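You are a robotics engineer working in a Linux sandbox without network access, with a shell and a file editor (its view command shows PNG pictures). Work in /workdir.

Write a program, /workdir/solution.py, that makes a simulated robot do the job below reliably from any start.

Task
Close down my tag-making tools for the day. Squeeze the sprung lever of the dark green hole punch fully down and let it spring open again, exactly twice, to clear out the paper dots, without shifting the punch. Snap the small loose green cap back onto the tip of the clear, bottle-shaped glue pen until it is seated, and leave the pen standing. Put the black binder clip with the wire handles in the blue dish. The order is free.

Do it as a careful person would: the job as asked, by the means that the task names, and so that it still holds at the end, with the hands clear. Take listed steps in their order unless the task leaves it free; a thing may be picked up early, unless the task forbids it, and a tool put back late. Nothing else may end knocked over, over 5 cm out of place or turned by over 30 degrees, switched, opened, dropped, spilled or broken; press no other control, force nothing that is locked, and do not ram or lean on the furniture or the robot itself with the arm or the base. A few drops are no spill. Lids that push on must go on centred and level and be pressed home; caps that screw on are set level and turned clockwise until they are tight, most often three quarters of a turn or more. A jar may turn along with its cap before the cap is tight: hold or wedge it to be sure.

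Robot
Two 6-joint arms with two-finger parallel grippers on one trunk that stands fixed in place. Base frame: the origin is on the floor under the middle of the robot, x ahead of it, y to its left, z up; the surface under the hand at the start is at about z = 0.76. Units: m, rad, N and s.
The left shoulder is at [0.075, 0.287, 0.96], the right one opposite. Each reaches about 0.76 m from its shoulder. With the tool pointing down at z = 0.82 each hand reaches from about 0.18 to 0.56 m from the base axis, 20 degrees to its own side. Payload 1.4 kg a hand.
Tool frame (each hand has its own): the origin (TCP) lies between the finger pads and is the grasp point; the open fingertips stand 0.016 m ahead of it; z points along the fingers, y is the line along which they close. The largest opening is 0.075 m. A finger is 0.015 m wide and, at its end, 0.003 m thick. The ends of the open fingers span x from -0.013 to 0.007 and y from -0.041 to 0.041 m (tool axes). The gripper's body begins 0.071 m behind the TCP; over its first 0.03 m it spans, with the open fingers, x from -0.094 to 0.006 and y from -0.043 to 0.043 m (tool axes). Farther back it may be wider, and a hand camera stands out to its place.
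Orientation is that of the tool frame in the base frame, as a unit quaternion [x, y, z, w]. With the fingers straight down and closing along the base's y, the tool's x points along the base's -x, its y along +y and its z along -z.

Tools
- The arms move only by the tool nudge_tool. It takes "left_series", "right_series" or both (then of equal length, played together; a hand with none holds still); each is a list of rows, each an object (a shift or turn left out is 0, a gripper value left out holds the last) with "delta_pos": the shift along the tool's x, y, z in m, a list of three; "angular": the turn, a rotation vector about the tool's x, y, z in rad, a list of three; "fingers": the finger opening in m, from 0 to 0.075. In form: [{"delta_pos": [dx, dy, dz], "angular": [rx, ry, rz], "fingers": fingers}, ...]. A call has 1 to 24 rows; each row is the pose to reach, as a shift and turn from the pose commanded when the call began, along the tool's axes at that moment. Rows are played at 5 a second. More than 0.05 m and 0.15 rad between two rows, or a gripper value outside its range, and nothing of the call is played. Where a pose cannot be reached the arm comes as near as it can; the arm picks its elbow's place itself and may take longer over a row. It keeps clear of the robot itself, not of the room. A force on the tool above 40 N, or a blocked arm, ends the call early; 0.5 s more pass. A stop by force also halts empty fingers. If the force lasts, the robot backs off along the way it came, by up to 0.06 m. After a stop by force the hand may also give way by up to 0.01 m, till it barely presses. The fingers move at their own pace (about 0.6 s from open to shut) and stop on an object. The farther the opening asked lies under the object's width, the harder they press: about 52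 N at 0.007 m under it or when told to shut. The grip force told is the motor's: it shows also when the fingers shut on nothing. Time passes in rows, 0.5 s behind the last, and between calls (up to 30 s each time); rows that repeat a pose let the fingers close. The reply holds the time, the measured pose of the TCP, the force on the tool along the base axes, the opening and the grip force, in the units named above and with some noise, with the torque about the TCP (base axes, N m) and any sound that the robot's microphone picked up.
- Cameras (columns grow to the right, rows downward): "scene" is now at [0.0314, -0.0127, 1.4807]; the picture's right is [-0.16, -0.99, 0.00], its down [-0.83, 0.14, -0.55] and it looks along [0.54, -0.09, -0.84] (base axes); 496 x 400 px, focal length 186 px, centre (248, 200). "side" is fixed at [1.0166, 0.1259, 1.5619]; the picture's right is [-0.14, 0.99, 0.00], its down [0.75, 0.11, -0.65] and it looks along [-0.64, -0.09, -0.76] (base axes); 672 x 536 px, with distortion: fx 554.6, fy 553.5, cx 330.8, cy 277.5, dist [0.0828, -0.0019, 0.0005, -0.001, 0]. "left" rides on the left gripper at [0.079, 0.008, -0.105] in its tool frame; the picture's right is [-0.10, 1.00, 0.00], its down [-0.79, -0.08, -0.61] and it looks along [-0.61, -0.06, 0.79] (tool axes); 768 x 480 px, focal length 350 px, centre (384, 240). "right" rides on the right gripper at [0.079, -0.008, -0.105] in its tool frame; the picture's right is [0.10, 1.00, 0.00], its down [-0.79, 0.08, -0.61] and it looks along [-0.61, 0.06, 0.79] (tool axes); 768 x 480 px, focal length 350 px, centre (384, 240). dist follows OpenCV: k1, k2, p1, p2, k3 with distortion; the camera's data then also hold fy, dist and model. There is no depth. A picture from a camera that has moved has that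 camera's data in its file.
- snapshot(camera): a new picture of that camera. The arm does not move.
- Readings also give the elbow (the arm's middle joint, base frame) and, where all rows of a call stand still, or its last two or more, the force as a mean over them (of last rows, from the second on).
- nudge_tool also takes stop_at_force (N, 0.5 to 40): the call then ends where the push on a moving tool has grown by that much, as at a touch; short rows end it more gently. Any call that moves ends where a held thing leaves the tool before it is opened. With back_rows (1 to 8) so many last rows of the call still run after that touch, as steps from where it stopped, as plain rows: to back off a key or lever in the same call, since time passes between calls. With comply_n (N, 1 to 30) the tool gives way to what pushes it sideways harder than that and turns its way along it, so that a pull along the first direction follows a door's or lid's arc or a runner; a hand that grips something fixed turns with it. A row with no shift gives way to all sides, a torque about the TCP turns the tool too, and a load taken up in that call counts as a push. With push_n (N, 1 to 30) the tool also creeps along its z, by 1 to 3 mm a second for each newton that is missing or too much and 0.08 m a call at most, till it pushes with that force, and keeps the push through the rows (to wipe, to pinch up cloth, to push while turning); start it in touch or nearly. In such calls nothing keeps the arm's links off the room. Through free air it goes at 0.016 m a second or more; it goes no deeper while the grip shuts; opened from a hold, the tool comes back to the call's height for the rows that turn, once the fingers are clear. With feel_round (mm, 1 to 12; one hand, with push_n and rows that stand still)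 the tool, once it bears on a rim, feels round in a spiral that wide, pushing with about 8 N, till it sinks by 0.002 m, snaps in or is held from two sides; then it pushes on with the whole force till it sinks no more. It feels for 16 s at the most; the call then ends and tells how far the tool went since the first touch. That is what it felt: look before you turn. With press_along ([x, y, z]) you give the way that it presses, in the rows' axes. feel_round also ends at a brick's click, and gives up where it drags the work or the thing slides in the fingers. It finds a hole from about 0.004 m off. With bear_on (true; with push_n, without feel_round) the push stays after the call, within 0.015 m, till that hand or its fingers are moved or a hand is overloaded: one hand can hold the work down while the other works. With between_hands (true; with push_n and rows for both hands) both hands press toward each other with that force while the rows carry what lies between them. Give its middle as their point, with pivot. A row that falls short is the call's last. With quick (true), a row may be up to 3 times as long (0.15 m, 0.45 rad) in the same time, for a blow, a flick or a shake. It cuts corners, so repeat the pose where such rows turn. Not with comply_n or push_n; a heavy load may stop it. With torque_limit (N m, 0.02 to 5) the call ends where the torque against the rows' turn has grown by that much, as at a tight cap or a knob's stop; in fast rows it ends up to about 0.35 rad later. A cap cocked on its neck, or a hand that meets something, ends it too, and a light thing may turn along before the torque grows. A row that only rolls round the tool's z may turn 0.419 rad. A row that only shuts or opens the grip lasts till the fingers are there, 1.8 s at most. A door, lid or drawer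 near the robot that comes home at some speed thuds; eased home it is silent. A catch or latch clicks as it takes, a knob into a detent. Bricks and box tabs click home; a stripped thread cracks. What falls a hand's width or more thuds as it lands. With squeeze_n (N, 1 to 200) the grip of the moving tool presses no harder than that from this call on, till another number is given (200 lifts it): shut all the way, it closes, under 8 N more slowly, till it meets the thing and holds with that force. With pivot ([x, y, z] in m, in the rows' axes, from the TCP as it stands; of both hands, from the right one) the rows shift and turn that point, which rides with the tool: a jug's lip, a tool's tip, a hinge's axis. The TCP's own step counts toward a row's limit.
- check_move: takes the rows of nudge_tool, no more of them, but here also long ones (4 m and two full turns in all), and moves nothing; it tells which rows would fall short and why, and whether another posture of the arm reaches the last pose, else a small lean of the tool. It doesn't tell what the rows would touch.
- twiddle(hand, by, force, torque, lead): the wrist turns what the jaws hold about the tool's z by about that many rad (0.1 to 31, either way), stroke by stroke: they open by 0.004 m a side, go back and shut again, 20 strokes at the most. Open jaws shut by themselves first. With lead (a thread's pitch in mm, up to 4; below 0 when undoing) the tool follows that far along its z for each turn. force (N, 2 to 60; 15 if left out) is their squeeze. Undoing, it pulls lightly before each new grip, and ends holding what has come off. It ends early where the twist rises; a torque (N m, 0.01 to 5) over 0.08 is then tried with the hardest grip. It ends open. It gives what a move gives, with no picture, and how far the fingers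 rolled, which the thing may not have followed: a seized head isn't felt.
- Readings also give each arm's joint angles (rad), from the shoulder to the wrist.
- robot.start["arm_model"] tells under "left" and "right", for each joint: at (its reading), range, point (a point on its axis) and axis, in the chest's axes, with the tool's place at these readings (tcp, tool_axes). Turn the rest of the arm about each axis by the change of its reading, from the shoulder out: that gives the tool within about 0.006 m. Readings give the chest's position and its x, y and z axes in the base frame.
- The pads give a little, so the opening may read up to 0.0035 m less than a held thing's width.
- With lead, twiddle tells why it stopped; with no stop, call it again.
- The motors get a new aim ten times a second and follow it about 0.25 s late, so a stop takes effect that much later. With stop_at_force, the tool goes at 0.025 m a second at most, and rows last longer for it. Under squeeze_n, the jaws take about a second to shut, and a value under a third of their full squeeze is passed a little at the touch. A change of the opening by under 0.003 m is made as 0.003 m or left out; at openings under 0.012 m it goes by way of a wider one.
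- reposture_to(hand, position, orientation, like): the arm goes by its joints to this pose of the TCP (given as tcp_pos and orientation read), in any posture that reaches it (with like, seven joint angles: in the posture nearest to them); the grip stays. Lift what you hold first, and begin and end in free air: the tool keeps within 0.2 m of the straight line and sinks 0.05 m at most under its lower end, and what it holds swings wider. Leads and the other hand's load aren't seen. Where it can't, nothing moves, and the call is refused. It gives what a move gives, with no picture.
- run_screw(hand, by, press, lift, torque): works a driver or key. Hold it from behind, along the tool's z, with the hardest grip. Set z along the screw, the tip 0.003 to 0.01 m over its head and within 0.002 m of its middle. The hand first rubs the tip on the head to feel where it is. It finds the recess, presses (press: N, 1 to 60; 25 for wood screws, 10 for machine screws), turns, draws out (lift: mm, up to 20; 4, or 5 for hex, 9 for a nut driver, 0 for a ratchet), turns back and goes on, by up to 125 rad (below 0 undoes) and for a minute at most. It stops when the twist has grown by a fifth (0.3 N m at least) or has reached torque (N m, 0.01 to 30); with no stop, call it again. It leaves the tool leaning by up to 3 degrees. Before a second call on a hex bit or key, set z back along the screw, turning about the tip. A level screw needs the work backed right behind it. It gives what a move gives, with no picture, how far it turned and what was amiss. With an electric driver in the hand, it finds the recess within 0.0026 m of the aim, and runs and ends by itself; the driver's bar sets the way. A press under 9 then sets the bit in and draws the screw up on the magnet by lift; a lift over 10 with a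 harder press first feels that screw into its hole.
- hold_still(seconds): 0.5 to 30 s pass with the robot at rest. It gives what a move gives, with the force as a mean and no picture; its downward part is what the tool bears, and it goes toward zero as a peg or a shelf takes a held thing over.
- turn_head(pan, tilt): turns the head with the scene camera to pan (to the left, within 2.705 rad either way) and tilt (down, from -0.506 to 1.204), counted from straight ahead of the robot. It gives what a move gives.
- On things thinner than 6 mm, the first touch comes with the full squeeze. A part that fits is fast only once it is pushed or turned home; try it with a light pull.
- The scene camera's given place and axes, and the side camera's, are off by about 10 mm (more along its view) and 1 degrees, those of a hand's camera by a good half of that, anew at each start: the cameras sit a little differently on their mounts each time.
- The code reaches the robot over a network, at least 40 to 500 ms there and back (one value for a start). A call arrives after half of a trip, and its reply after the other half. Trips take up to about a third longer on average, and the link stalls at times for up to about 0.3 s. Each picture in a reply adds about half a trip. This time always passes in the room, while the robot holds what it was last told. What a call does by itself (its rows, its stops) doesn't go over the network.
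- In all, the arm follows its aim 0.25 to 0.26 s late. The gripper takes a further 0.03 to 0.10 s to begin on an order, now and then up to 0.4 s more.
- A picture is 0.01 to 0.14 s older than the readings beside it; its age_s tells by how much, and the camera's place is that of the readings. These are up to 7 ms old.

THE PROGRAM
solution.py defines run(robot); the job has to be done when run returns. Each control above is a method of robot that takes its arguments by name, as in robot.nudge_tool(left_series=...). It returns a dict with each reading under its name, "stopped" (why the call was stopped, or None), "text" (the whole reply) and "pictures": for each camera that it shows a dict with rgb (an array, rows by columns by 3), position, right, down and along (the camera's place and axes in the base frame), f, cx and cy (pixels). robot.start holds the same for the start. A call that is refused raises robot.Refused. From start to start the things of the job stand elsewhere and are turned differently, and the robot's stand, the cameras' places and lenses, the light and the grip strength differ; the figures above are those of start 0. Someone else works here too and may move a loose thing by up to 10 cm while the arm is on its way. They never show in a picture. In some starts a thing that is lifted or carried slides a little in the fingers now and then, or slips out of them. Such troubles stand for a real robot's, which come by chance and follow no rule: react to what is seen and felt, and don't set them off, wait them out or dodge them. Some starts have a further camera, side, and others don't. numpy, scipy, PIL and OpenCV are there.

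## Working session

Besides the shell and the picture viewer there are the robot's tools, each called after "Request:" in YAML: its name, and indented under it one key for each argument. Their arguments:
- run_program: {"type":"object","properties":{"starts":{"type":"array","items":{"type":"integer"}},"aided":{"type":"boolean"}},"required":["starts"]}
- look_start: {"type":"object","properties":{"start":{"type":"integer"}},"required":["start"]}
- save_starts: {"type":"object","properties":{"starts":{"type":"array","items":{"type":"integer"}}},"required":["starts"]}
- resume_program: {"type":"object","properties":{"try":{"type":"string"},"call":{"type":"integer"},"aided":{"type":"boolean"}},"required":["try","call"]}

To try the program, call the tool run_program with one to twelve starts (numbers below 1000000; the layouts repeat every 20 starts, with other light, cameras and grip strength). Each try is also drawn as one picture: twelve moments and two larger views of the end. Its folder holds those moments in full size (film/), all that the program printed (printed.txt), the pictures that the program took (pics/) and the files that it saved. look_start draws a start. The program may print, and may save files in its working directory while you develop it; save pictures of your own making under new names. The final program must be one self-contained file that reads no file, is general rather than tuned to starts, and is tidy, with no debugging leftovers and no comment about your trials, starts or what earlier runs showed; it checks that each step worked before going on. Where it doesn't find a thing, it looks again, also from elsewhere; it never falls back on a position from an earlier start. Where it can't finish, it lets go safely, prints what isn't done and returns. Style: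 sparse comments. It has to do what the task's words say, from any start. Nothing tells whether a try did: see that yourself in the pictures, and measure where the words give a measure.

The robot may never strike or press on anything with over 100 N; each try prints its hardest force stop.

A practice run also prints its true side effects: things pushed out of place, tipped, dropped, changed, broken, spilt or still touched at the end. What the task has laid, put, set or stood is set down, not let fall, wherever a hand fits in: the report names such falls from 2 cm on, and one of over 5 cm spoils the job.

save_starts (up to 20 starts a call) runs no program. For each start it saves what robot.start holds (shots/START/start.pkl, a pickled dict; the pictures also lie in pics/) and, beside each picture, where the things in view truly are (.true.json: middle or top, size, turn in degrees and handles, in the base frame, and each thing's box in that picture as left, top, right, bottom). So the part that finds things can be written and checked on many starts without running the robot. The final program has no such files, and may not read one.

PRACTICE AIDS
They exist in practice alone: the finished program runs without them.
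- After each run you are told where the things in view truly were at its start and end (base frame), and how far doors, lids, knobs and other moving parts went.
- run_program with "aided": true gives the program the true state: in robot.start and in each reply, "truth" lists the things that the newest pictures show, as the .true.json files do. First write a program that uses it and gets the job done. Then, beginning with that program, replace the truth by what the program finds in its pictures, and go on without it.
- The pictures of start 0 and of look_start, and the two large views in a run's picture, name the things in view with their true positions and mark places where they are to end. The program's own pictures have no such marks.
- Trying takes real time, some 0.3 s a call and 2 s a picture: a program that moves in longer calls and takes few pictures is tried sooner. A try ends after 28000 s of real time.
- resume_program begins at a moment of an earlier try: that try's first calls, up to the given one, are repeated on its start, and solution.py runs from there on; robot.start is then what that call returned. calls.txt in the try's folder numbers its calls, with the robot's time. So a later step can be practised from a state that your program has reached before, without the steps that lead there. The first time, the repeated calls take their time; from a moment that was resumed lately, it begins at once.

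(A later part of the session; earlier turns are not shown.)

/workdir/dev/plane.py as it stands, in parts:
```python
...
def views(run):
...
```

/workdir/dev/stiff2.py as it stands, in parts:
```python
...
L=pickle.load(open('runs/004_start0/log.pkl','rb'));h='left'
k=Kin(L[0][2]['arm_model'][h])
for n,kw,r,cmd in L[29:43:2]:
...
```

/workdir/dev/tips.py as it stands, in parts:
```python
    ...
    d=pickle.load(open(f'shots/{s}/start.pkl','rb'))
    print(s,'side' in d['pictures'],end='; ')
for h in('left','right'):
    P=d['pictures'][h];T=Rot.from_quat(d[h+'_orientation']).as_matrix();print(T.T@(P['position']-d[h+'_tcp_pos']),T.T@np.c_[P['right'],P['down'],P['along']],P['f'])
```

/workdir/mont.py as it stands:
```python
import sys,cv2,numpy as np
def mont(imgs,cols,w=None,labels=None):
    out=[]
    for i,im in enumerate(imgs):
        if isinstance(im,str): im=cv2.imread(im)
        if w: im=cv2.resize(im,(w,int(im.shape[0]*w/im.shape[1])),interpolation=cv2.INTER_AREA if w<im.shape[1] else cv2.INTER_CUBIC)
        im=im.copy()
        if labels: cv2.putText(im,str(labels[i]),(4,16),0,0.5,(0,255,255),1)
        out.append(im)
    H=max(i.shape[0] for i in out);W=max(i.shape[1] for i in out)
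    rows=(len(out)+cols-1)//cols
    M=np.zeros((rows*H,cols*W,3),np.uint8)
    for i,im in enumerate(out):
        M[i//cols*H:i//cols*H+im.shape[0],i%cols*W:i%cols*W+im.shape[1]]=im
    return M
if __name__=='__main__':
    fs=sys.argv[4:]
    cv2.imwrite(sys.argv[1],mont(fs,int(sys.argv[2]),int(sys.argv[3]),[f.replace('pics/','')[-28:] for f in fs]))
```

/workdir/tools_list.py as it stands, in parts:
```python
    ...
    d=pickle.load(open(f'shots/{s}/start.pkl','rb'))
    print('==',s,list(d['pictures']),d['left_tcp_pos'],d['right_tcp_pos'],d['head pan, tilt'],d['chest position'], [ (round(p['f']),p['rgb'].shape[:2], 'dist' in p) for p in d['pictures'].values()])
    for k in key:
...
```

View /workdir/v/a.png

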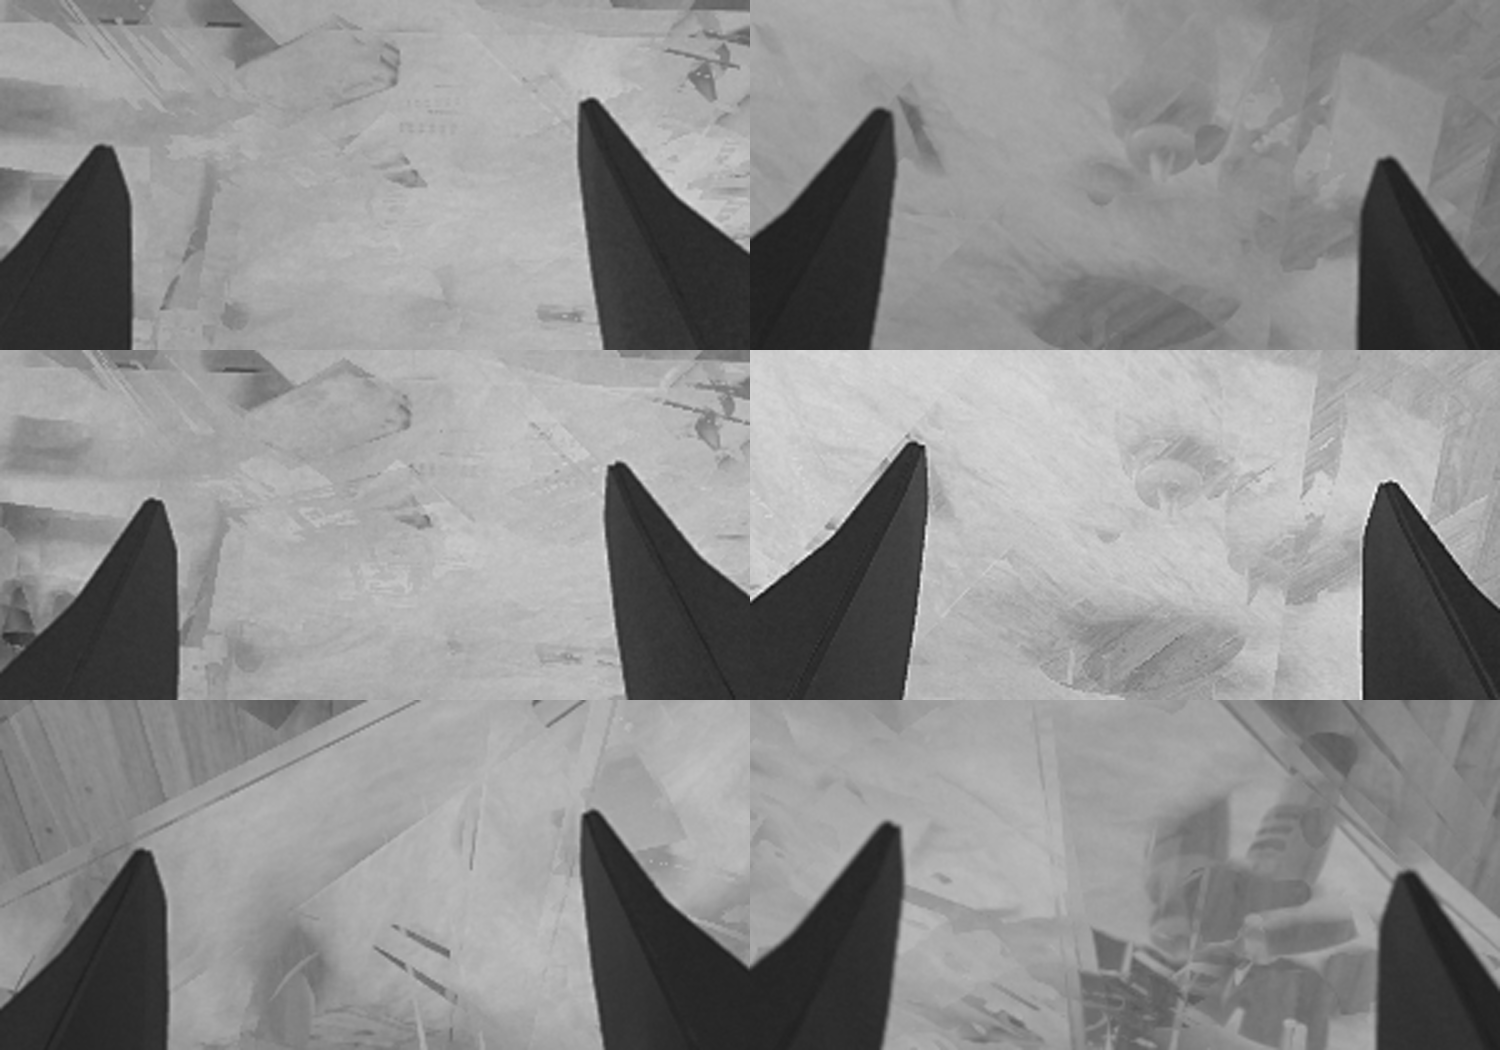

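```bash
cd /workdir; mkdir -p src; cat > src/a_geom.py <<'E'
"""Punch twice, cap the glue pen and put the binder clip in the dish.

The arms are soft and their readings are off, so the hand cameras first calibrate them on the
grain of the table top. Things are then found by fitting their outlines in several pictures.
"""
import cv2
import numpy as np
from scipy import ndimage
from scipy.optimize import least_squares
from scipy.spatial.transform import Rotation

HANDS = ("left", "right")
TABLE = 0.76
UP = np.array([0.0, 0.0, 1.0])


class Trouble(Exception):
    """A step could not be done."""


# ---------------------------------------------------------------- geometry

def norm(v):
    return float(np.linalg.norm(v))


def turn(v):
    return Rotation.from_rotvec(v).as_matrix()


def turn_of(R):
    return Rotation.from_matrix(R).as_rotvec()


def wrap(a):
    return (a + np.pi) % (2 * np.pi) - np.pi


def flat(angle):
    return np.array([np.cos(angle), np.sin(angle), 0.0])


def spot(xy, height=0.0):
    return np.array([xy[0], xy[1], TABLE + height])


def attitude(heading, lean, roll=0.0):
    """Fingers down, leaning towards the heading, then rolled about themselves."""
    return turn(UP * heading) @ turn([0, -lean, 0]) @ np.diag([-1.0, 1, -1]) @ turn(UP * roll)


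def pose_gap(p, R, p0, R0):
    return np.r_[p - p0, turn_of(R @ R0.T)]


class Chain:
    """Kinematics of one arm."""

    def __init__(self, model, chest):
        self.used = [i for i, a in enumerate(model["axis"]) if norm(a) > 0.5]
        self.zero = np.array(model["at"])[self.used]
        self.limits = np.array(model["range"])[self.used]
        self.points = np.array(model["point"])[self.used] + chest
        axes = np.array(model["axis"])[self.used]
        self.axes = axes / np.linalg.norm(axes, axis=1, keepdims=True)
        self.tcp = np.array(model["tcp"]) + chest
        self.tool = Rotation.from_matrix(np.array(model["tool_axes"]).T).as_matrix()

    def frames(self, q):
        R, t = np.eye(3), np.zeros(3)
        points, axes = np.empty((6, 3)), np.empty((6, 3))
        for i, step in enumerate(turn(self.axes * (q - self.zero)[:, None])):
            points[i], axes[i] = R @ self.points[i] + t, R @ self.axes[i]
            R = R @ step
            t = points[i] - R @ self.points[i]
        return R @ self.tcp + t, R @ self.tool, points, axes

    def pose(self, q):
        return self.frames(q)[:2]

    def jacobian(self, q, offset=(0, 0, 0)):
        """Place of a point of the tool, the tool's axes and their Jacobian."""
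        p, R, points, axes = self.frames(q)
        p = p + R @ offset
        return p, R, np.vstack([np.cross(axes, p - points).T, axes.T])

    def solve(self, p, R, q, margin=0.0):
        """Joint angles nearest to q for a pose, and by how much they miss it."""
        weight = np.r_[1, 1, 1, 0.3, 0.3, 0.3]
        for _ in range(40):
            p0, R0, J = self.jacobian(q)
            gap, J = pose_gap(p, R, p0, R0) * weight, J * weight[:, None]
            if norm(gap) < 2e-5:
                break
            step = J.T @ np.linalg.solve(J @ J.T + 2e-5 * np.eye(6), gap)
            step *= min(1.0, 0.4 / np.abs(step).max())
            q, last = np.clip(q + step, self.limits[:, 0] + margin, self.limits[:, 1] - margin), q
            if norm(q - last) < 1e-5:
                break
        return q, norm(gap)

    def load(self, q):
        """Rough torques of the arm's own weight."""
        p, _, points, axes = self.frames(q)
        torque = np.zeros(6)
        for first, at, kilos in ((2, points[2], 1.2), (3, points[3], 0.8), (5, 0.75 * points[5] + 0.25 * p, 1.1)):
            torque[:first] += np.sum(axes * np.cross(at - points, -9.81 * kilos * UP), axis=1)[:first]
        return torque


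E
cat > src/b_calib.py <<'E'
# ---------------------------------------------------------------- cameras and calibration

FINGERTIP = np.array([0.007, 0.0015, 0.016])
GIVE = np.zeros(6)
GRID = np.array([[0, 0.001, 0.1], [0.001, 0, -0.5], [0, 0, 1]])
GRID_SIZE = (1050, 750)


def colours(rgb):
    """Redness, blueness and brightness on a log scale, counted from the table's colour."""
    f = np.log(rgb.astype(np.float32) + 6)
    c = np.dstack([f[..., 0] - f[..., 1], f[..., 2] - f[..., 1], f[..., 1]])
    s = cv2.resize(c, None, fx=0.125, fy=0.125, interpolation=cv2.INTER_AREA).reshape(-1, 3)
    s = s[s[:, 2] > np.percentile(s[:, 2], 45)]
    pale = s[(s[:, 1] > -0.22) & (s[:, 0] > -0.05) & (s[:, 0] < 0.25)]
    s = pale if len(pale) > 150 else s
    return c - np.median(s, axis=0).astype(np.float32)


class View:
    """One picture and the place that it was taken from."""

    def __init__(self, picture, hand=None):
        self.hand = hand
        self.rgb = np.ascontiguousarray(picture["rgb"])
        self.c = np.array(picture["position"], float)
        self.R = Rotation.from_matrix(np.c_[picture["right"], picture["down"], picture["along"]]).as_matrix()
        self.K = np.array([[picture["f"], 0, picture["cx"] - 0.5],
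                           [0, picture.get("fy", picture["f"]), picture["cy"] - 0.5], [0, 0, 1]])
        self.colour = colours(self.rgb)
        self.links = 0

    def project(self, points):
        x = (np.asarray(points) - self.c) @ self.R @ self.K.T
        return x[..., :2] / np.maximum(x[..., 2:], 1e-3)

    def sees(self, points, border=0):
        uv = self.project(points)
        return np.all((uv >= border) & (uv <= np.array(self.rgb.shape[1::-1]) - 1 - border), axis=-1)

    def rays(self, uv):
        uv = np.asarray(uv, float)
        return np.concatenate([uv, np.ones_like(uv[..., :1])], axis=-1) @ np.linalg.inv(self.K).T @ self.R.T

    def lift(self, uv, height=0.0):
        """Where pixels lie on a level plane."""
        d = self.rays(uv)
        return self.c + d * (TABLE + height - self.c[2]) / np.minimum(d[..., 2:], -1e-3)

    def bare(self):
        c = cv2.GaussianBlur(self.colour, (0, 0), 1.5)
        return (np.abs(c[..., 0]) < 0.05) & (np.abs(c[..., 1]) < 0.065) & (c[..., 2] > -0.5)

    def flatten(self):
        """The table's grain as seen from straight above."""
        c = self.c
        self.H = self.K @ self.R.T @ np.array([[1, 0, -c[0]], [0, 1, -c[1]], [0, 0, TABLE - c[2]]]) @ GRID
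        rows, cols = np.mgrid[:self.rgb.shape[0], :self.rgb.shape[1]]
        d = self.rays(np.dstack([cols, rows])[::4, ::4])
        drop = -d[..., 2] / np.linalg.norm(d, axis=-1)
        near = (drop > 0.3) & (c[2] - TABLE < 0.55 * drop)
        near = cv2.resize(near.astype(np.uint8), self.rgb.shape[1::-1], interpolation=cv2.INTER_NEAREST)
        bare = cv2.erode(self.bare().astype(np.uint8) & near, np.ones((7, 7), np.uint8), borderValue=0)
        back = cv2.WARP_INVERSE_MAP
        mask = cv2.warpPerspective(bare, self.H, GRID_SIZE, flags=back | cv2.INTER_NEAREST)
        ahead = self.H[2, 0] * np.arange(GRID_SIZE[0]) + self.H[2, 1] * np.arange(GRID_SIZE[1])[:, None] + self.H[2, 2]
        mask[ahead < 0.02] = 0
        grey = np.log(cv2.cvtColor(self.rgb.astype(np.float32), cv2.COLOR_RGB2GRAY) + 6)
        grey = cv2.GaussianBlur(grey, (0, 0), float(np.clip(0.14 / (c[2] - TABLE), 0.5, 1.2)))
        grey = cv2.warpPerspective(grey, self.H, GRID_SIZE, flags=back | cv2.INTER_LINEAR)
        m = mask.astype(np.float32)
        grain = (grey - cv2.blur(grey * m, (15, 15)) / (cv2.blur(m, (15, 15)) + 1e-4)) * m
        grain = cv2.GaussianBlur(grain, (0, 0), 0.7)
        grain /= np.sqrt(cv2.blur(grain * grain, (21, 21)) + 2e-6)
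        self.grain = np.clip(grain * 40, -120, 120).astype(np.int8)
        self.core = cv2.erode(mask, np.ones((25, 25), np.uint8), borderValue=0)[::10, ::10] > 0

    def match(self, other, reach, half=16):
        """Pixel pairs that show the same bit of table, each with its weight."""
        cells = np.argwhere(self.core & other.core) * 10
        edge = half + reach + 1
        cells = cells[(cells.min(axis=1) >= edge) & np.all(cells < np.array(GRID_SIZE[::-1]) - edge, axis=1)]
        cells = cells[np.random.default_rng(0).permutation(len(cells))[:48]]
        found = []
        for y, x in cells:
            patch = self.grain[y - half:y + half + 1, x - half:x + half + 1].astype(np.float32)
            area = other.grain[y - edge + 1:y + edge, x - edge + 1:x + edge].astype(np.float32)
            score = cv2.matchTemplate(area, patch, cv2.TM_CCORR) / (patch.size * 1600)
            _, best, _, (j, i) = cv2.minMaxLoc(score)
            if best < 0.3 or min(i, j) == 0 or max(i, j) == 2 * reach:
                continue
            w = score[i - 1:i + 2, j - 1:j + 2]
            mixed = (w[0, 2] + w[2, 0] - w[2, 2] - w[0, 0]) / 4
            bend = np.array([[2 * best - w[1, 2] - w[1, 0], mixed], [mixed, 2 * best - w[2, 1] - w[0, 1]]])
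            if np.linalg.det(bend) < 1e-4:
                continue
            shift = np.linalg.solve(bend, [(w[1, 2] - w[1, 0]) / 2, (w[2, 1] - w[0, 1]) / 2])
            if np.abs(shift).max() < 1.5:
                weight = np.linalg.cholesky(bend * 25 / max(1 - best, 0.25)).T[:, ::-1] * 1000
                found.append((x, y, x + j - reach + shift[0], y + i - reach + shift[1], *weight.ravel()))
        if len(found) < 8:
            return None
        found = np.array(found)
        _, good = cv2.findHomography(found[:, :2], found[:, 2:4], cv2.RANSAC, 1.5)
        if good is None or good.sum() < max(8, 0.3 * len(found)):
            return None
        found = found[good[:, 0] > 0]
        return (cv2.perspectiveTransform(found[None, :, :2].copy(), self.H)[0],
                cv2.perspectiveTransform(found[None, :, 2:4].copy(), other.H)[0], found[:, 4:].reshape(-1, 2, 2))

    def ground(self, uv):
        """Table points under pixels, and how they move with the camera."""
        d = self.rays(uv)
        arm = d * (TABLE - self.c[2]) / d[:, 2:]
        slide = np.zeros((len(uv), 2, 3))
        slide[:, 0, 0] = slide[:, 1, 1] = 1
        slide[:, :, 2] = -d[:, :2] / d[:, 2:]
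        return (self.c + arm)[:, :2], np.concatenate([slide, np.cross(arm[:, None], slide)], axis=2)


def find_tips(grey, guesses):
    """The pixels of the two fingertips in a picture where only the fingers are dark."""
    tips = []
    for u, v in np.round(guesses).astype(int):
        box = grey[v - 45:v + 60, u - 50:u + 50].astype(np.float32)
        dark = np.percentile(box, 5)
        labels, _ = ndimage.label(ndimage.binary_opening(box < 0.6 * dark + 0.4 * np.percentile(box, 80)))
        sizes = np.bincount(labels[-1], minlength=2)
        rows, cols = np.nonzero(labels == 1 + np.argmax(sizes[1:]))
        if len(rows) < 300 or rows.min() < 6:
            return None
        top = rows.min()
        mid = int(cols[rows <= top + 2].mean())
        if not 12 <= mid < box.shape[1] - 12:
            return None
        tip = box[top - 4:top + 6, mid - 10:mid + 11]
        light = np.median(tip[:2])
        cover = np.clip((light - tip) / (light - np.percentile(tip[-3:], 15)), -0.1, 1)
        cover[~ndimage.binary_dilation(cover > 0.4, iterations=2)] = 0
        area = np.cumsum(cover.sum(axis=1))
        if not 25 < area[-1] < 85:
            return None
        depth = np.interp(20, np.maximum.accumulate(area), np.arange(10) + 0.5)
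        share = np.clip(depth + 0.5 - np.arange(10), 0, 1)[:, None] * cover
        tips.append((u - 60 + mid + share.sum(axis=0) @ np.arange(21) / share.sum(), v - 49 + top + depth - 3))
    return np.array(tips)


class Body:
    """What is known of one arm's errors: joint zeros, camera mount and the height of its foot."""

    SPREAD = np.r_[0.02, 0.004, 0.006, 0.035, 0.035, 0.035, [0.005] * 3, [0.007] * 3, 0.003]

    def __init__(self, start, hand):
        self.chain = Chain(start["arm_model"][hand], np.array(start["chest position"]))
        view = View(start["pictures"][hand])
        R = Rotation.from_quat(start[hand + "_orientation"]).as_matrix()
        self.lens, self.facing, self.K = R.T @ (view.c - start[hand + "_tcp_pos"]), R.T @ view.R, view.K
        self.errors = np.zeros(13)
        self.tips = None

    def bend(self, q):
        return self.errors[:6] + GIVE * self.chain.load(q)

    def tool(self, q, offset=(0, 0, 0)):
        p, R, J = self.chain.jacobian(q + self.bend(q), offset)
        return p + UP * self.errors[12], R, J

    def mount(self):
        return self.lens + self.errors[6:9], turn(self.errors[9:12]) @ self.facing

    def camera(self, q):
        lens, facing = self.mount()
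        c, R, J = self.tool(q, lens)
        slopes = np.zeros((6, 13))
        slopes[:, :6], slopes[:3, 6:9], slopes[3:, 9:12], slopes[2, 12] = J, R, R, 1
        return c, R @ facing, slopes

    def tip_pixels(self, width, errors=None):
        e = self.errors if errors is None else errors
        points = np.array([(FINGERTIP + [0, width / 2, 0]) * [1, side, 1] for side in (-1, 1)])
        x = (points - self.lens - e[6:9]) @ turn(e[9:12]) @ self.facing @ self.K.T
        return x[:, :2] / x[:, 2:]


class Survey:
    """Ties all hand pictures together by the table's grain, and so learns the arms' errors."""

    def __init__(self, start):
        self.bodies = {hand: Body(start, hand) for hand in HANDS}
        self.views, self.pairs = [], []

    def add(self, picture, hand, q):
        body, view = self.bodies[hand], View(picture, hand)
        R = view.R @ body.facing.T
        view.q = body.chain.solve(view.c - R @ body.lens, R, q)[0]
        view.c, view.R, _ = body.camera(view.q)
        settled = sum(v.hand == hand and v.links > 0 for v in self.views) >= 4
        self.views.append(view)
        if not settled and self.link(view, 50):
            self.adjust(6)
        if self.link(view, 22):
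            self.adjust(3)
        return view

    def link(self, view, reach, count=4):
        view.flatten()
        others = [v for v in self.views if v is not view and (v.core & view.core).sum() > 40]
        others.sort(key=lambda v: -(v.core & view.core).sum() * (1.5 if v.hand != view.hand else 1))
        pairs = []
        for other in others[:count + 2]:
            found = view.match(other, reach) if len(pairs) < count else None
            if found:
                pairs.append((view, other, *found))
        if pairs:
            self.pairs = [p for p in self.pairs if p[0] is not view] + pairs
            for v in self.views:
                v.links = sum(v is p[0] or v is p[1] for p in self.pairs)
        return bool(pairs)

    def polish(self):
        """Matches everything anew, now that the pictures lie flat."""
        for view in self.views:
            view.flatten()
        for view in self.views:
            self.link(view, 22)
        self.adjust(5)

    def measure_tips(self, hand, width):
        body = self.bodies[hand]
        greys = [cv2.cvtColor(v.rgb, cv2.COLOR_RGB2GRAY) for v in self.views if v.hand == hand]
        for share in (50, 75, 100):
            tips = find_tips(np.percentile(greys, share, axis=0), body.tip_pixels(width, np.zeros(13)))
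            if tips is not None:
                body.tips = (tips, width)
                return

    def adjust(self, rounds):
        slot = {id(v): 26 + 6 * i + np.arange(6) for i, v in enumerate(self.views)}
        own = {hand: 13 * i + np.arange(13) for i, hand in enumerate(HANDS)}
        size = 26 + 6 * len(self.views)

        def add(columns, J, gap):
            A[np.ix_(columns, columns)] += J.T @ J
            b[columns] -= J.T @ gap

        for n in range(rounds):
            A, b = np.zeros((size, size)), np.zeros(size)
            add(np.array([12, 25]), np.array([[2000.0, -2000.0]]),
                2000 * np.array([self.bodies["left"].errors[12] - self.bodies["right"].errors[12]]))
            for hand, body in self.bodies.items():
                add(own[hand], np.diag(1 / body.SPREAD), body.errors / body.SPREAD)
                if body.tips:
                    seen, width = body.tips
                    now = body.tip_pixels(width)
                    J = np.array([body.tip_pixels(width, body.errors + 1e-5 * e) - now for e in np.eye(13)]) / 1e-5
                    add(own[hand], J.reshape(13, 4).T / 0.4, (now - seen).ravel() / 0.4)
            for v in self.views:
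                c, R, slopes = self.bodies[v.hand].camera(v.q)
                play = slopes[:, :6] @ slopes[:, :6].T * 0.0022 ** 2 + np.diag(np.repeat([0.0004, 0.0008], 3) ** 2)
                W = np.linalg.inv(np.linalg.cholesky(play))
                add(np.r_[own[v.hand], slot[id(v)]], W @ np.c_[-slopes, np.eye(6)], W @ pose_gap(v.c, v.R, c, R))
            for one, two, uv1, uv2, W in self.pairs:
                (x1, J1), (x2, J2) = one.ground(uv1), two.ground(uv2)
                J, gap = np.concatenate([J1, -J2], axis=2), x1 - x2
                J[:, :, [2, 8]] -= gap[..., None] / (one.c[2] + two.c[2] - 2 * TABLE)
                J, gap = W @ J, (W @ gap[..., None])[..., 0]
                trust = 1 / np.sqrt(1 + np.sum(gap ** 2, axis=1) / (4 if n >= rounds // 2 else 400))
                add(np.r_[slot[id(one)], slot[id(two)]], (J * trust[:, None, None]).reshape(-1, 12),
                    (gap * trust[:, None]).ravel())
            step = np.linalg.solve(A, b)
            for hand, body in self.bodies.items():
                body.errors = body.errors + step[own[hand]]
            for v in self.views:
                d = step[slot[id(v)]]
                v.c, v.R = v.c + d[:3], turn(d[3:]) @ v.R


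E
cat > dev/lib.py <<'E'
import sys,glob,pickle,time,os
sys.path.insert(0,'/workdir');os.chdir('/workdir')
exec(compile(''.join(open(f).read() for f in sorted(glob.glob('src/*.py'))),'all.py','exec'))
from mont import mont
np.set_printoptions(precision=3,suppress=True,linewidth=200)
def pics(run):
    L=pickle.load(open(f'runs/{run}/log.pkl','rb'));last=None;out=[]
    for i,l in enumerate(L):
        n,kw,r=l[:3]
        if 'left_tcp_pos' in r: last=r
        if n=='snapshot' and kw['camera'] in HANDS:
            h=kw['camera'];out.append((r['pictures'][h],h,np.array(last[h+'_joint angles'])[[0,1,3,4,5,6]],last,i))
    return L,out
E
cat > dev/t1.py <<'E'
from lib import *
# fingertip constants from the start pictures
R={h:[] for h in HANDS}
for s in range(40):
    d=pickle.load(open(f'shots/{s}/start.pkl','rb'))
    for h in HANDS:
        b=Body(d,h);t=find_tips(cv2.cvtColor(d['pictures'][h]['rgb'],cv2.COLOR_RGB2GRAY),b.tip_pixels(0.075))
        if t is None: continue
        f=lambda x:(b.tip_pixels(0.075,np.r_[np.zeros(6),x,np.zeros(4)])-t).ravel()
        r=least_squares(f,np.zeros(3),x_scale=1e-3)
        R[h].append(np.r_[r.x*1000,r.fun])
for h in HANDS:
    a=np.array(R[h]);print(h,len(a),'mean',a.mean(0),'med',np.median(a,0),'sd',a.std(0))
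for run in sys.argv[1:]:
    L,P=pics(run);S=Survey(L[0][2]);t=time.time()
    for p,h,q,last,i in P:
        v=S.add(p,h,q);print(v.links,end=' ')
    print(time.time()-t);S.polish();print(time.time()-t)
    for h in HANDS:
        S.measure_tips(h,0.075);b=S.bodies[h];print(h,np.degrees(b.errors[:6]),b.errors[6:9]*1000,np.degrees(b.errors[9:12]),b.errors[12]*1000)
        b.tips_=b.tips;b.tips=None
        r=least_squares(lambda x:(b.tip_pixels(0.075,np.r_[np.zeros(6),x,b.errors[9:]])-b.tips_[0]).ravel(),np.zeros(3),x_scale=1e-3)
        print('   tips say',r.x*1000,r.fun)
        print('   dev',np.array([pose_gap(v.c,v.R,*b.camera(v.q)[:2]) for v in S.views if v.hand==h]).std(0)*1000)
    for v in S.views: v.colour=None
    pickle.dump(S,open(f'runs/{run}/S.pkl','wb'))
E
export OMP_NUM_THREADS=1 OPENBLAS_NUM_THREADS=1; cd dev; python3 t1.py 003_start0 003_start20 003_start15
```

```text
left 38 mean [-0.563 -0.411  0.877 -0.021 -0.257  0.021  0.248] med [-0.638 -0.755  1.131 -0.003 -0.032  0.003  0.031] sd [3.926 3.404 5.508 0.122 1.482 0.118 1.432]
right 30 mean [ 0.051 -0.241  3.126  0.093 -1.083 -0.096  1.123] med [ 0.466 -1.213  2.299  0.019 -0.232 -0.02   0.241] sd [4.686 3.732 7.031 0.364 4.245 0.378 4.409]
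0 1 2 3 4 4 4 4 4 4 4 4 4 4 4 4 4 4 4 4 4 4 4 4 4 4 4 4 4 4 4 4 4 4 4 4 4 4 4 4 4 4 4 4 4 4 4 4 4 4 4 4 31.057828187942505
45.2319393157959
left [ 1.129  0.014 -0.037 -2.647 -0.444 -0.426] [-3.431  4.698 -1.982] [-0.296  0.666 -0.051] 0.08633543619568292
   tips say [-3.047  5.425 -0.126] [-0.06  -0.684  0.058  0.663]
   dev [0.545 0.614 0.576 2.235 2.061 2.542]
right [-1.419 -0.039  0.203  0.646  0.409 -0.192] [-2.367  1.765  4.798] [ 0.382  0.192 -0.03 ] -0.09495068853770613
   tips say [-2.613  1.306  6.43 ] [-0.091  1.066  0.094 -1.101]
   dev [0.528 0.737 0.45  2.102 1.896 2.842]
0 1 1 3 4 4 4 4 4 4 4 4 4 4 4 4 4 4 4 4 4 4 4 4 4 4 4 4 4 4 4 4 4 4 4 4 4 4 4 4 4 4 4 4 4 4 4 4 4 4 4 4 30.52256941795349
44.71745419502258
left [ 1.115 -0.009 -0.145 -2.506 -0.347  0.318] [ 3.186  0.385 -6.203] [-0.005  0.11  -0.015] -0.3304299309951167
   tips say [ 4.12   0.135 -4.483] [ 0.029  0.356 -0.029 -0.345]
   dev [0.508 0.65  0.66  2.46  2.177 2.918]
right [-1.345 -0.03   0.054  0.616  0.471  0.555] [ 0.215 -2.81  -3.991] [-0.092 -0.178  0.061] -0.41387117104792176
   tips say [ 0.236 -2.937 -2.724] [ 0.014 -0.163 -0.014  0.168]
   dev [0.447 0.644 0.492 2.298 1.882 2.982]
0 1 1 3 4 4 4 4 4 4 4 4 4 4 4 4 4 4 4 4 4 4 4 4 4 4 0 0 0 0 0 0 0 0 0 0 0 0 0 0 0 0 0 2 0 0 0 0 0 0 0 0 15.976897716522217
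27.90654730796814
left [ 1.264 -0.001  0.411 -1.505  1.198  4.187] [  4.589   3.184 -10.102] [ 0.135  0.318 -0.208] 0.04027615609181892
   tips say [ 5.299  3.943 -8.812] [-0.038 -0.463  0.036  0.449]
   dev [0.676 0.786 1.126 6.287 2.101 3.907]
right [ 0.767  0.065  0.056 -2.     4.361 -1.723] [5.186 1.484 4.445] [ 0.169 -0.131 -0.094] -0.022271163290974883
   tips say [-2.117 -1.233 10.96 ] [-0.064  0.74   0.066 -0.766]
   dev [0.007 0.005 0.041 0.096 0.009 0.03 ]
```

```bash
cd /workdir/dev; cat > t2.py <<'E'
from lib import *
S=pickle.load(open('runs/003_start15/S.pkl','rb'))
out=[]
for i in(26,27,28,29):
    v=S.views[i];out.append(v.rgb[...,::-1])
for i in(26,27,28,29):
    v=S.views[i];out.append((v.grain.astype(int)+128).astype(np.uint8)[...,None].repeat(3,2))
cv2.imwrite('v/a.png',mont(out,4,450))
b=S.bodies['left']
for v in S.views[:26:2]:
    c,R,sl=b.camera(v.q);g=pose_gap(v.c,v.R,c,R);print(v.q.round(2),np.degrees(np.linalg.solve(sl[:,:6],g)).round(2),(g*1000).round(1))
E
python3 t2.py
```

```text
[0.29 0.55 1.32 1.22 1.58 0.39] [-0.15 -0.21 -0.19 -0.02 -0.42  0.08] [ 0.5  0.1  1.8 -9.2 -4.6  3.5]
[ 0.95  0.59  0.98  1.38  1.55 -0.6 ] [-0.1   0.23 -0.01  0.09  0.09  0.03] [ 0.6  0.2 -1.   5.2  1.8  2.6]
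[ 0.59  0.3   1.46  1.42  1.55 -0.07] [ 0.17 -0.14 -0.07 -0.26 -0.16  0.2 ] [-0.4 -1.2 -0.  -6.9 -5.1  0.6]
[0.95 0.64 0.99 1.04 1.65 0.37] [ 0.29  0.11  0.28  0.04  0.29 -0.27] [-1.4  0.1 -1.9 10.4 -0.9 -6.7]
[0.75 0.07 1.86 0.89 1.62 0.23] [ 0.    0.08 -0.16  0.13  0.05 -0.04] [ 0.3 -0.1  0.3  1.5 -0.  -0.4]
[ 1.    0.74  0.94  1.4   1.56 -0.2 ] [-0.18  0.16  0.21 -0.06  0.19  0.09] [ 0.8  0.6 -1.4  6.4  0.1  5. ]
[ 0.87  0.53  1.31  1.19  1.6  -0.17] [-0.15  0.08  0.06  0.    0.16  0.07] [ 0.5  0.6 -0.5  3.5 -0.5  4.1]
[0.65 0.22 1.91 0.44 1.55 0.19] [-0.23 -0.12  0.07  0.1  -0.12 -0.41] [ 0.7  1.9  0.3  2.3 -0.8 -3.2]
[ 0.96  0.33  1.5   0.89  1.53 -0.18] [-0.03  0.16  0.15  0.11  0.25 -0.18] [ 0.3  0.9 -1.1  9.  -0.4 -0.5]
[ 0.5  -0.1   1.95  1.08  1.61  0.11] [-0.13 -0.19 -0.04 -0.11 -0.27 -0.  ] [ 0.1  0.   0.4 -7.  -2.9  1.1]
[ 1.07  0.57  1.26  1.14  1.59 -0.38] [-0.19  0.22  0.25 -0.06  0.24 -0.05] [ 1.   1.  -1.7  8.4 -0.5  3.2]
[0.87 0.61 1.26 1.26 1.58 0.29] [-0.1   0.06  0.19 -0.19  0.32  0.14] [ 0.5  0.2 -1.3  4.1 -3.7  4.4]
[0.75 0.57 1.17 1.35 1.59 0.71] [ 0.24  0.03  0.03 -0.01  0.28  0.18] [-1.  -1.  -0.6  3.9 -2.8 -0.8]
```

View /workdir/v/a.png

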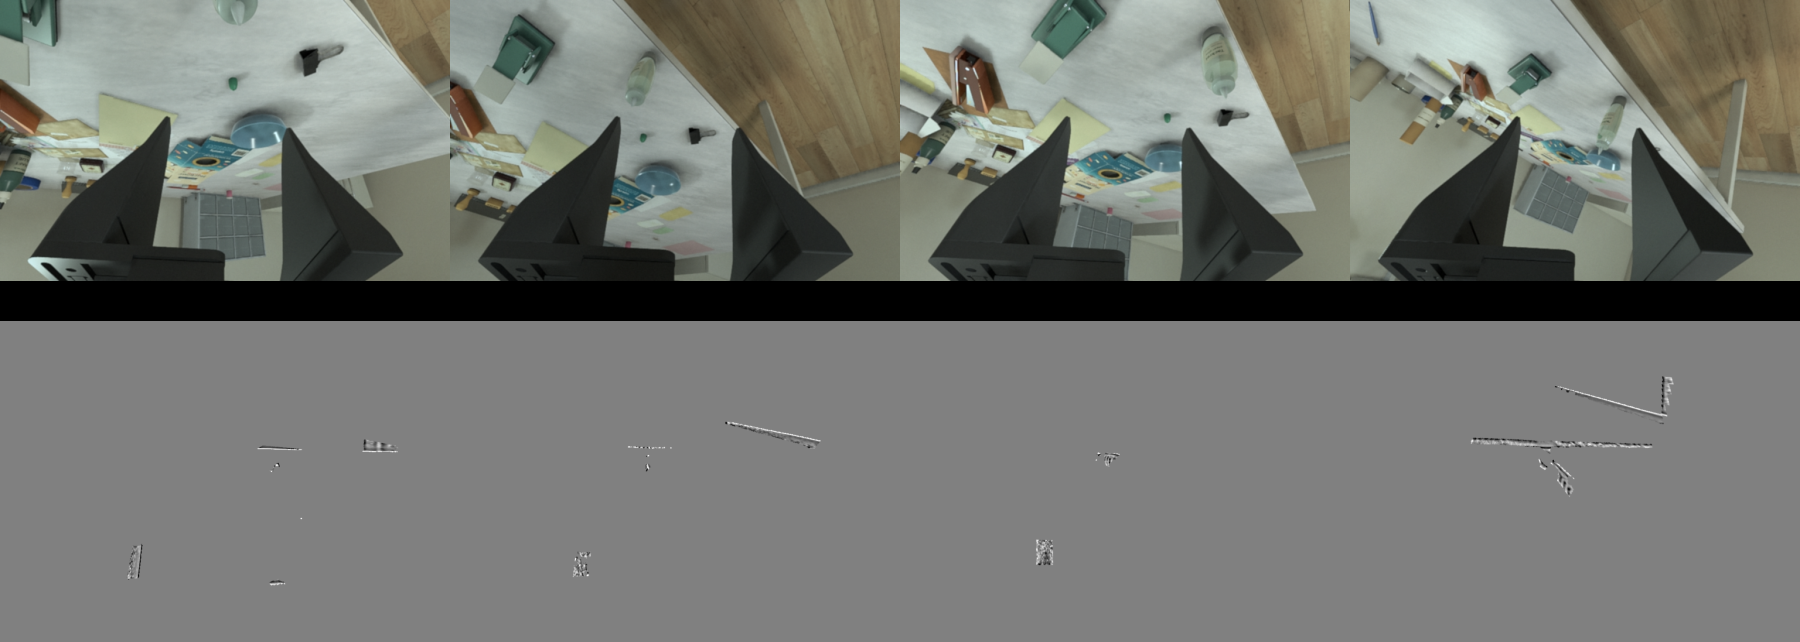

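```bash
cd /workdir; python3 - <<'E'
s=open('src/b_calib.py').read()
a=s.index("def colours(rgb):");b=s.index("class View:")
s=s[:a]+'''def colours(rgb, hint=None):
    """Redness, blueness and brightness on a log scale, counted from the table's, and the table's own."""
    f = np.log(rgb.astype(np.float32) + 6)
    c = np.dstack([f[..., 0] - f[..., 1], f[..., 2] - f[..., 1], f[..., 1]])
    s = cv2.resize(c, None, fx=0.125, fy=0.125, interpolation=cv2.INTER_AREA).reshape(-1, 3)
    s = s[s[:, 2] > np.percentile(s[:, 2], 45)]
    if hint is None:
        counts, edges, _ = np.histogram2d(s[:, 0], s[:, 1], 100, [[-0.5, 0.5]] * 2)
        counts = ndimage.gaussian_filter(counts, 1.5)
        peaks = np.argwhere((counts == ndimage.maximum_filter(counts, 7)) & (counts > 0.2 * counts.max()))
        hint = edges[peaks[np.argmax(peaks[:, 1] - peaks[:, 0])]] + 0.005
    table = np.r_[hint[:2], np.median(s[:, 2])]
    for _ in range(2):
        alike = s[np.abs(s[:, :2] - table[:2]).max(axis=1) < 0.035]
        if len(alike) > 60:
            table = np.median(alike, axis=0)
    return c - table.astype(np.float32), table


'''+s[b:]
s=s.replace("def __init__(self, picture, hand=None):","def __init__(self, picture, hand=None, hint=None):")
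s=s.replace("self.colour = colours(self.rgb)","self.colour, self.white = colours(self.rgb, hint)")
s=s.replace("""        body, view = self.bodies[hand], View(picture, hand)
""","""        whites = [v.white for v in self.views if v.hand == hand and v.links]
        body, view = self.bodies[hand], View(picture, hand, np.median(whites, axis=0) if whites else None)
""")
open('src/b_calib.py','w').write(s)
E
cd dev; export OMP_NUM_THREADS=1 OPENBLAS_NUM_THREADS=1; sed -i 's/^for s in range(40):/for s in range(0):/; s/^for h in HANDS:$/for h in []:/' t1.py; python3 t1.py 003_start15
cat > t3.py <<'E'
from lib import *
for run in('003_start0','003_start20','003_start15'):
    S=pickle.load(open(f'runs/{run}/S.pkl','rb'))
    print(run,np.array([v.white for v in S.views[:26]]).std(0),np.array([v.white for v in S.views[26:]]).std(0))
    # loosen the kinematic prior, then fit models
    import types
    src=open('src/b_calib.py').read().replace('0.0022 ** 2','0.02 ** 2').replace('[0.0004, 0.0008]','[0.003, 0.01]')
    g=dict(globals());exec(src,g);g['Survey'].adjust(S,4)
    for h in HANDS:
        b=S.bodies[h];V=[v for v in S.views if v.hand==h]
        rows=[]
        for v in V:
            c,R,sl=b.camera(v.q);J=sl[:,:6];gap=pose_gap(v.c,v.R,c,R)
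            W=np.linalg.inv(np.linalg.cholesky(J@J.T*0.0022**2+np.diag(np.repeat([0.0004,0.0008],3)**2)))
            r=c-b.chain.points[0]
            tw=lambda a:np.r_[np.cross(a,r),a]
            F=dict(base=sl,gauge=np.c_[np.eye(6)[:,:2],np.r_[c-[0.45,0,0.76],0,0,0]],tilt=np.c_[tw(np.eye(3)[0]),tw(np.eye(3)[1])],sag=(J*b.chain.load(v.q))[:,1:4],scale=J*(v.q-V[0].q))
            rows.append((W,gap,F))
        s=h
        for use in(['base','gauge'],['base','gauge','tilt'],['base','gauge','sag'],['base','gauge','scale'],['base','gauge','tilt','sag']):
            A=np.vstack([W@np.hstack([F[u] for u in use]) for W,g_,F in rows]);y=np.concatenate([W@g_ for W,g_,F in rows])
            x=np.linalg.solve(A.T@A+np.eye(A.shape[1])/0.03**2,A.T@y)
            s+=f'\n   {use[2:]} {np.std(y-A@x):.2f} {x[16:]*1000}'
        print(s)
E
python3 t3.py
```

```text
0 1 1 3 4 4 4 4 4 4 4 4 4 4 4 4 4 4 4 4 4 4 4 4 4 4 4 4 4 4 4 4 4 4 4 4 4 4 4 4 4 4 4 4 4 4 4 4 4 4 4 4 27.48552656173706
42.67532277107239
left [-0.084  0.095  0.379 -1.656  1.212  4.222] [  4.742   2.926 -10.396] [ 0.089  0.345 -0.205] 0.5551870051573895
   tips say [ 5.242  3.836 -8.864] [-0.034 -0.421  0.033  0.408]
   dev [0.742 0.835 1.292 6.248 1.961 3.987]
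right [ 1.408 -0.016  0.129 -2.308  3.803 -2.356] [-2.719 -1.229  8.94 ] [ 0.283 -0.255 -0.075] 0.6845278510221234
   tips say [-1.867 -0.973 11.083] [-0.057  0.66   0.059 -0.682]
   dev [0.558 0.525 0.535 2.944 1.665 2.804]Traceback (most recent call last):
  File "/workdir/dev/t3.py", line 4, in <module>
    print(run,np.array([v.white for v in S.views[:26]]).std(0),np.array([v.white for v in S.views[26:]]).std(0))
                        ^^^^^^^
AttributeError: 'View' object has no attribute 'white'
```

```bash
cd /workdir/dev; export OMP_NUM_THREADS=1 OPENBLAS_NUM_THREADS=1; sed -i 's/^    print(run,np.array.*/    print(run)/' t3.py; python3 t3.py
```

```text
003_start0
left
   [] 0.70 []
   ['tilt'] 0.63 [ 4.817 -4.169]
   ['sag'] 0.64 [0.774 1.281 4.871]
   ['scale'] 0.64 [ -3.981   0.74   -5.114  -6.761 -13.132  -0.015]
   ['tilt', 'sag'] 0.56 [ 4.485 -4.523  0.737  0.947  5.18 ]
right
   [] 0.68 []
   ['tilt'] 0.65 [-2.913 -3.648]
   ['sag'] 0.59 [ 0.825 -0.3    6.136]
   ['scale'] 0.54 [-9.911  2.121 -3.184 -7.209 -9.622 -0.679]
   ['tilt', 'sag'] 0.55 [-2.302 -5.021  0.856 -0.009  6.35 ]
003_start20
left
   [] 0.76 []
   ['tilt'] 0.63 [ 6.236 -5.873]
   ['sag'] 0.71 [0.809 2.118 3.478]
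   ['scale'] 0.68 [ -4.622   1.677  -3.605  -6.448 -18.412  -0.667]
   ['tilt', 'sag'] 0.57 [ 5.911 -6.165  0.761  1.623  3.907]
right
   [] 0.70 []
   ['tilt'] 0.68 [-2.05  -4.709]
   ['sag'] 0.63 [0.721 1.362 5.375]
   ['scale'] 0.58 [ -9.261   0.533  -4.355  -7.091 -12.834  -1.62 ]
   ['tilt', 'sag'] 0.59 [-1.607 -5.914  0.762  1.562  5.655]
003_start15
left
   [] 1.29 []
   ['tilt'] 0.65 [  2.425 -24.077]
   ['sag'] 1.27 [0.487 4.476 3.142]
   ['scale'] 1.26 [-3.309 -2.297 -6.69  -6.606 15.536  0.172]
   ['tilt', 'sag'] 0.58 [  2.193 -24.423   0.552   1.902   5.536]
right
   [] 0.74 []
   ['tilt'] 0.65 [  3.125 -11.575]
   ['sag'] 0.69 [0.601 3.042 3.335]
   ['scale'] 0.66 [ -5.16   -0.959  -5.889  -6.102 -10.849  -2.231]
   ['tilt', 'sag'] 0.57 [  3.36  -12.719   0.738   2.507   4.404]
```

```bash
cd /workdir; python3 - <<'E'
s=open('src/b_calib.py').read()
s=s.replace("GIVE = np.zeros(6)","GIVE = np.array([0, 0.00075, 0.0015, 0.005, 0.005, 0])")
s=s.replace("joint zeros, camera mount and the height of its foot.","joint zeros, the camera's mount, the shift and tilt of its foot.")
s=s.replace("SPREAD = np.r_[0.02, 0.004, 0.006, 0.035, 0.035, 0.035, [0.005] * 3, [0.007] * 3, 0.003]","SPREAD = np.r_[0.02, 0.006, 0.008, [0.035] * 3, [0.005] * 3, [0.006] * 3, [0.004] * 3, [0.015] * 2]")
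s=s.replace("self.errors = np.zeros(13)","self.errors = np.zeros(17)")
s=s.replace("""        return p + UP * self.errors[12], R, J
""","""        foot, tilt = self.chain.points[0], turn(np.r_[self.errors[15:], 0])
        return foot + self.errors[12:15] + tilt @ (p - foot), tilt @ R, np.vstack([tilt @ J[:3], tilt @ J[3:]])

    def joints(self, p, R, q, margin=0.0):
        \"\"\"The readings at which the tool truly has this pose, and by how much they miss it.\"\"\"
        foot, tilt = self.chain.points[0], turn(np.r_[self.errors[15:], 0])
        true, miss = self.chain.solve(foot + tilt.T @ (p - foot - self.errors[12:15]), tilt.T @ R, q, margin)
        q = true - self.bend(true)
        limits = self.chain.limits
        return q, max(miss, np.max(limits[:, 0] + margin - q), np.max(q - limits[:, 1] + margin))
""")
s=s.replace("""        slopes = np.zeros((6, 13))
        slopes[:, :6], slopes[:3, 6:9], slopes[3:, 9:12], slopes[2, 12] = J, R, R, 1
""","""        slopes = np.zeros((6, 17))
        slopes[:, :6], slopes[:3, 6:9], slopes[3:, 9:12], slopes[:3, 12:15] = J, R, R, np.eye(3)
        slopes[:3, 15:], slopes[3:5, 15:] = np.cross(np.eye(3)[:2], c - self.chain.points[0]).T, np.eye(2)
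""")
s=s.replace("body.tip_pixels(width, np.zeros(13))","body.tip_pixels(width, 0 * body.errors)")
s=s.replace("26 + 6","34 + 6").replace("13 * i + np.arange(13)","17 * i + np.arange(17)").replace("np.eye(13)","np.eye(17)").replace("J.reshape(13, 4)","J.reshape(17, 4)")
a=s.index("            add(np.array([12, 25])");b=s.index("            for hand, body in self.bodies.items():\n                add(own")
s=s[:a]+s[b:]
s=s.replace("0.0022 ** 2 + np.diag(np.repeat([0.0004, 0.0008], 3) ** 2)","0.0015 ** 2 + np.diag(np.repeat([0.0003, 0.0007], 3) ** 2)")
open('src/b_calib.py','w').write(s)
E
cd dev; export OMP_NUM_THREADS=1 OPENBLAS_NUM_THREADS=1; sed -i 's/b.errors\[12\]\*1000)/b.errors[12:]*1000)/; s/    for v in S.views: v.colour=None//' t1.py; python3 t1.py 003_start0 003_start15 > o1 & python3 t1.py 003_start20 > o2; wait; cat o1 o2 | grep -v "^0 1"
```

```text
52.9420051574707
left [ 0.623 -0.272 -0.441 -2.745 -0.805 -0.356] [-3.045  4.896 -0.946] [-0.292  0.694 -0.041] [-2.681  0.706  1.729  4.217 -5.455]
   tips say [-3.11   5.445 -0.157] [-0.059 -0.672  0.057  0.652]
   dev [0.456 0.508 0.174 0.781 0.969 2.184]
right [-0.936 -0.239 -0.33   0.764  0.168 -0.105] [-2.183  1.726  5.185] [ 0.378  0.16  -0.019] [ 2.681 -0.706 -0.327 -1.177 -6.366]
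   tips say [-2.55   1.312  6.468] [-0.093  1.086  0.096 -1.121]
   dev [0.421 0.564 0.239 1.042 0.933 2.907]
44.24898290634155
left [ 0.614  0.433  0.2   -1.548  0.205  4.435] [ 5.231  3.671 -9.734] [ 0.075  0.196 -0.164] [  5.065  -0.348   0.579   2.706 -24.917]
   tips say [ 5.569  3.861 -8.661] [-0.029 -0.352  0.028  0.341]
   dev [0.468 0.479 0.206 1.012 1.087 2.398]
right [ 0.502  0.134 -0.067 -2.36   3.504 -2.394] [-1.866 -1.154  9.92 ] [ 0.235 -0.379 -0.057] [ -5.065   0.348   1.742   3.23  -13.103]
   tips say [-1.628 -1.049 11.246] [-0.063  0.732  0.065 -0.757]
   dev [0.377 0.442 0.23  0.89  0.94  2.705]
52.96157503128052
left [ 0.404 -0.236 -0.418 -2.766 -0.822  0.455] [ 3.437  0.578 -5.639] [-0.006  0.14  -0.017] [-3.895  1.069  1.891  6.025 -7.232]
   tips say [ 4.057  0.129 -4.523] [ 0.029  0.355 -0.028 -0.344]
   dev [0.453 0.472 0.2   0.864 0.886 2.331]
right [-0.612 -0.173 -0.349  0.603  0.197  0.678] [ 0.499 -2.845 -3.687] [-0.081 -0.212  0.049] [ 3.895 -1.069  0.043 -0.702 -7.227]
   tips say [ 0.309 -2.927 -2.683] [ 0.016 -0.19  -0.017  0.196]
   dev [0.388 0.526 0.24  0.959 1.034 2.915]
```

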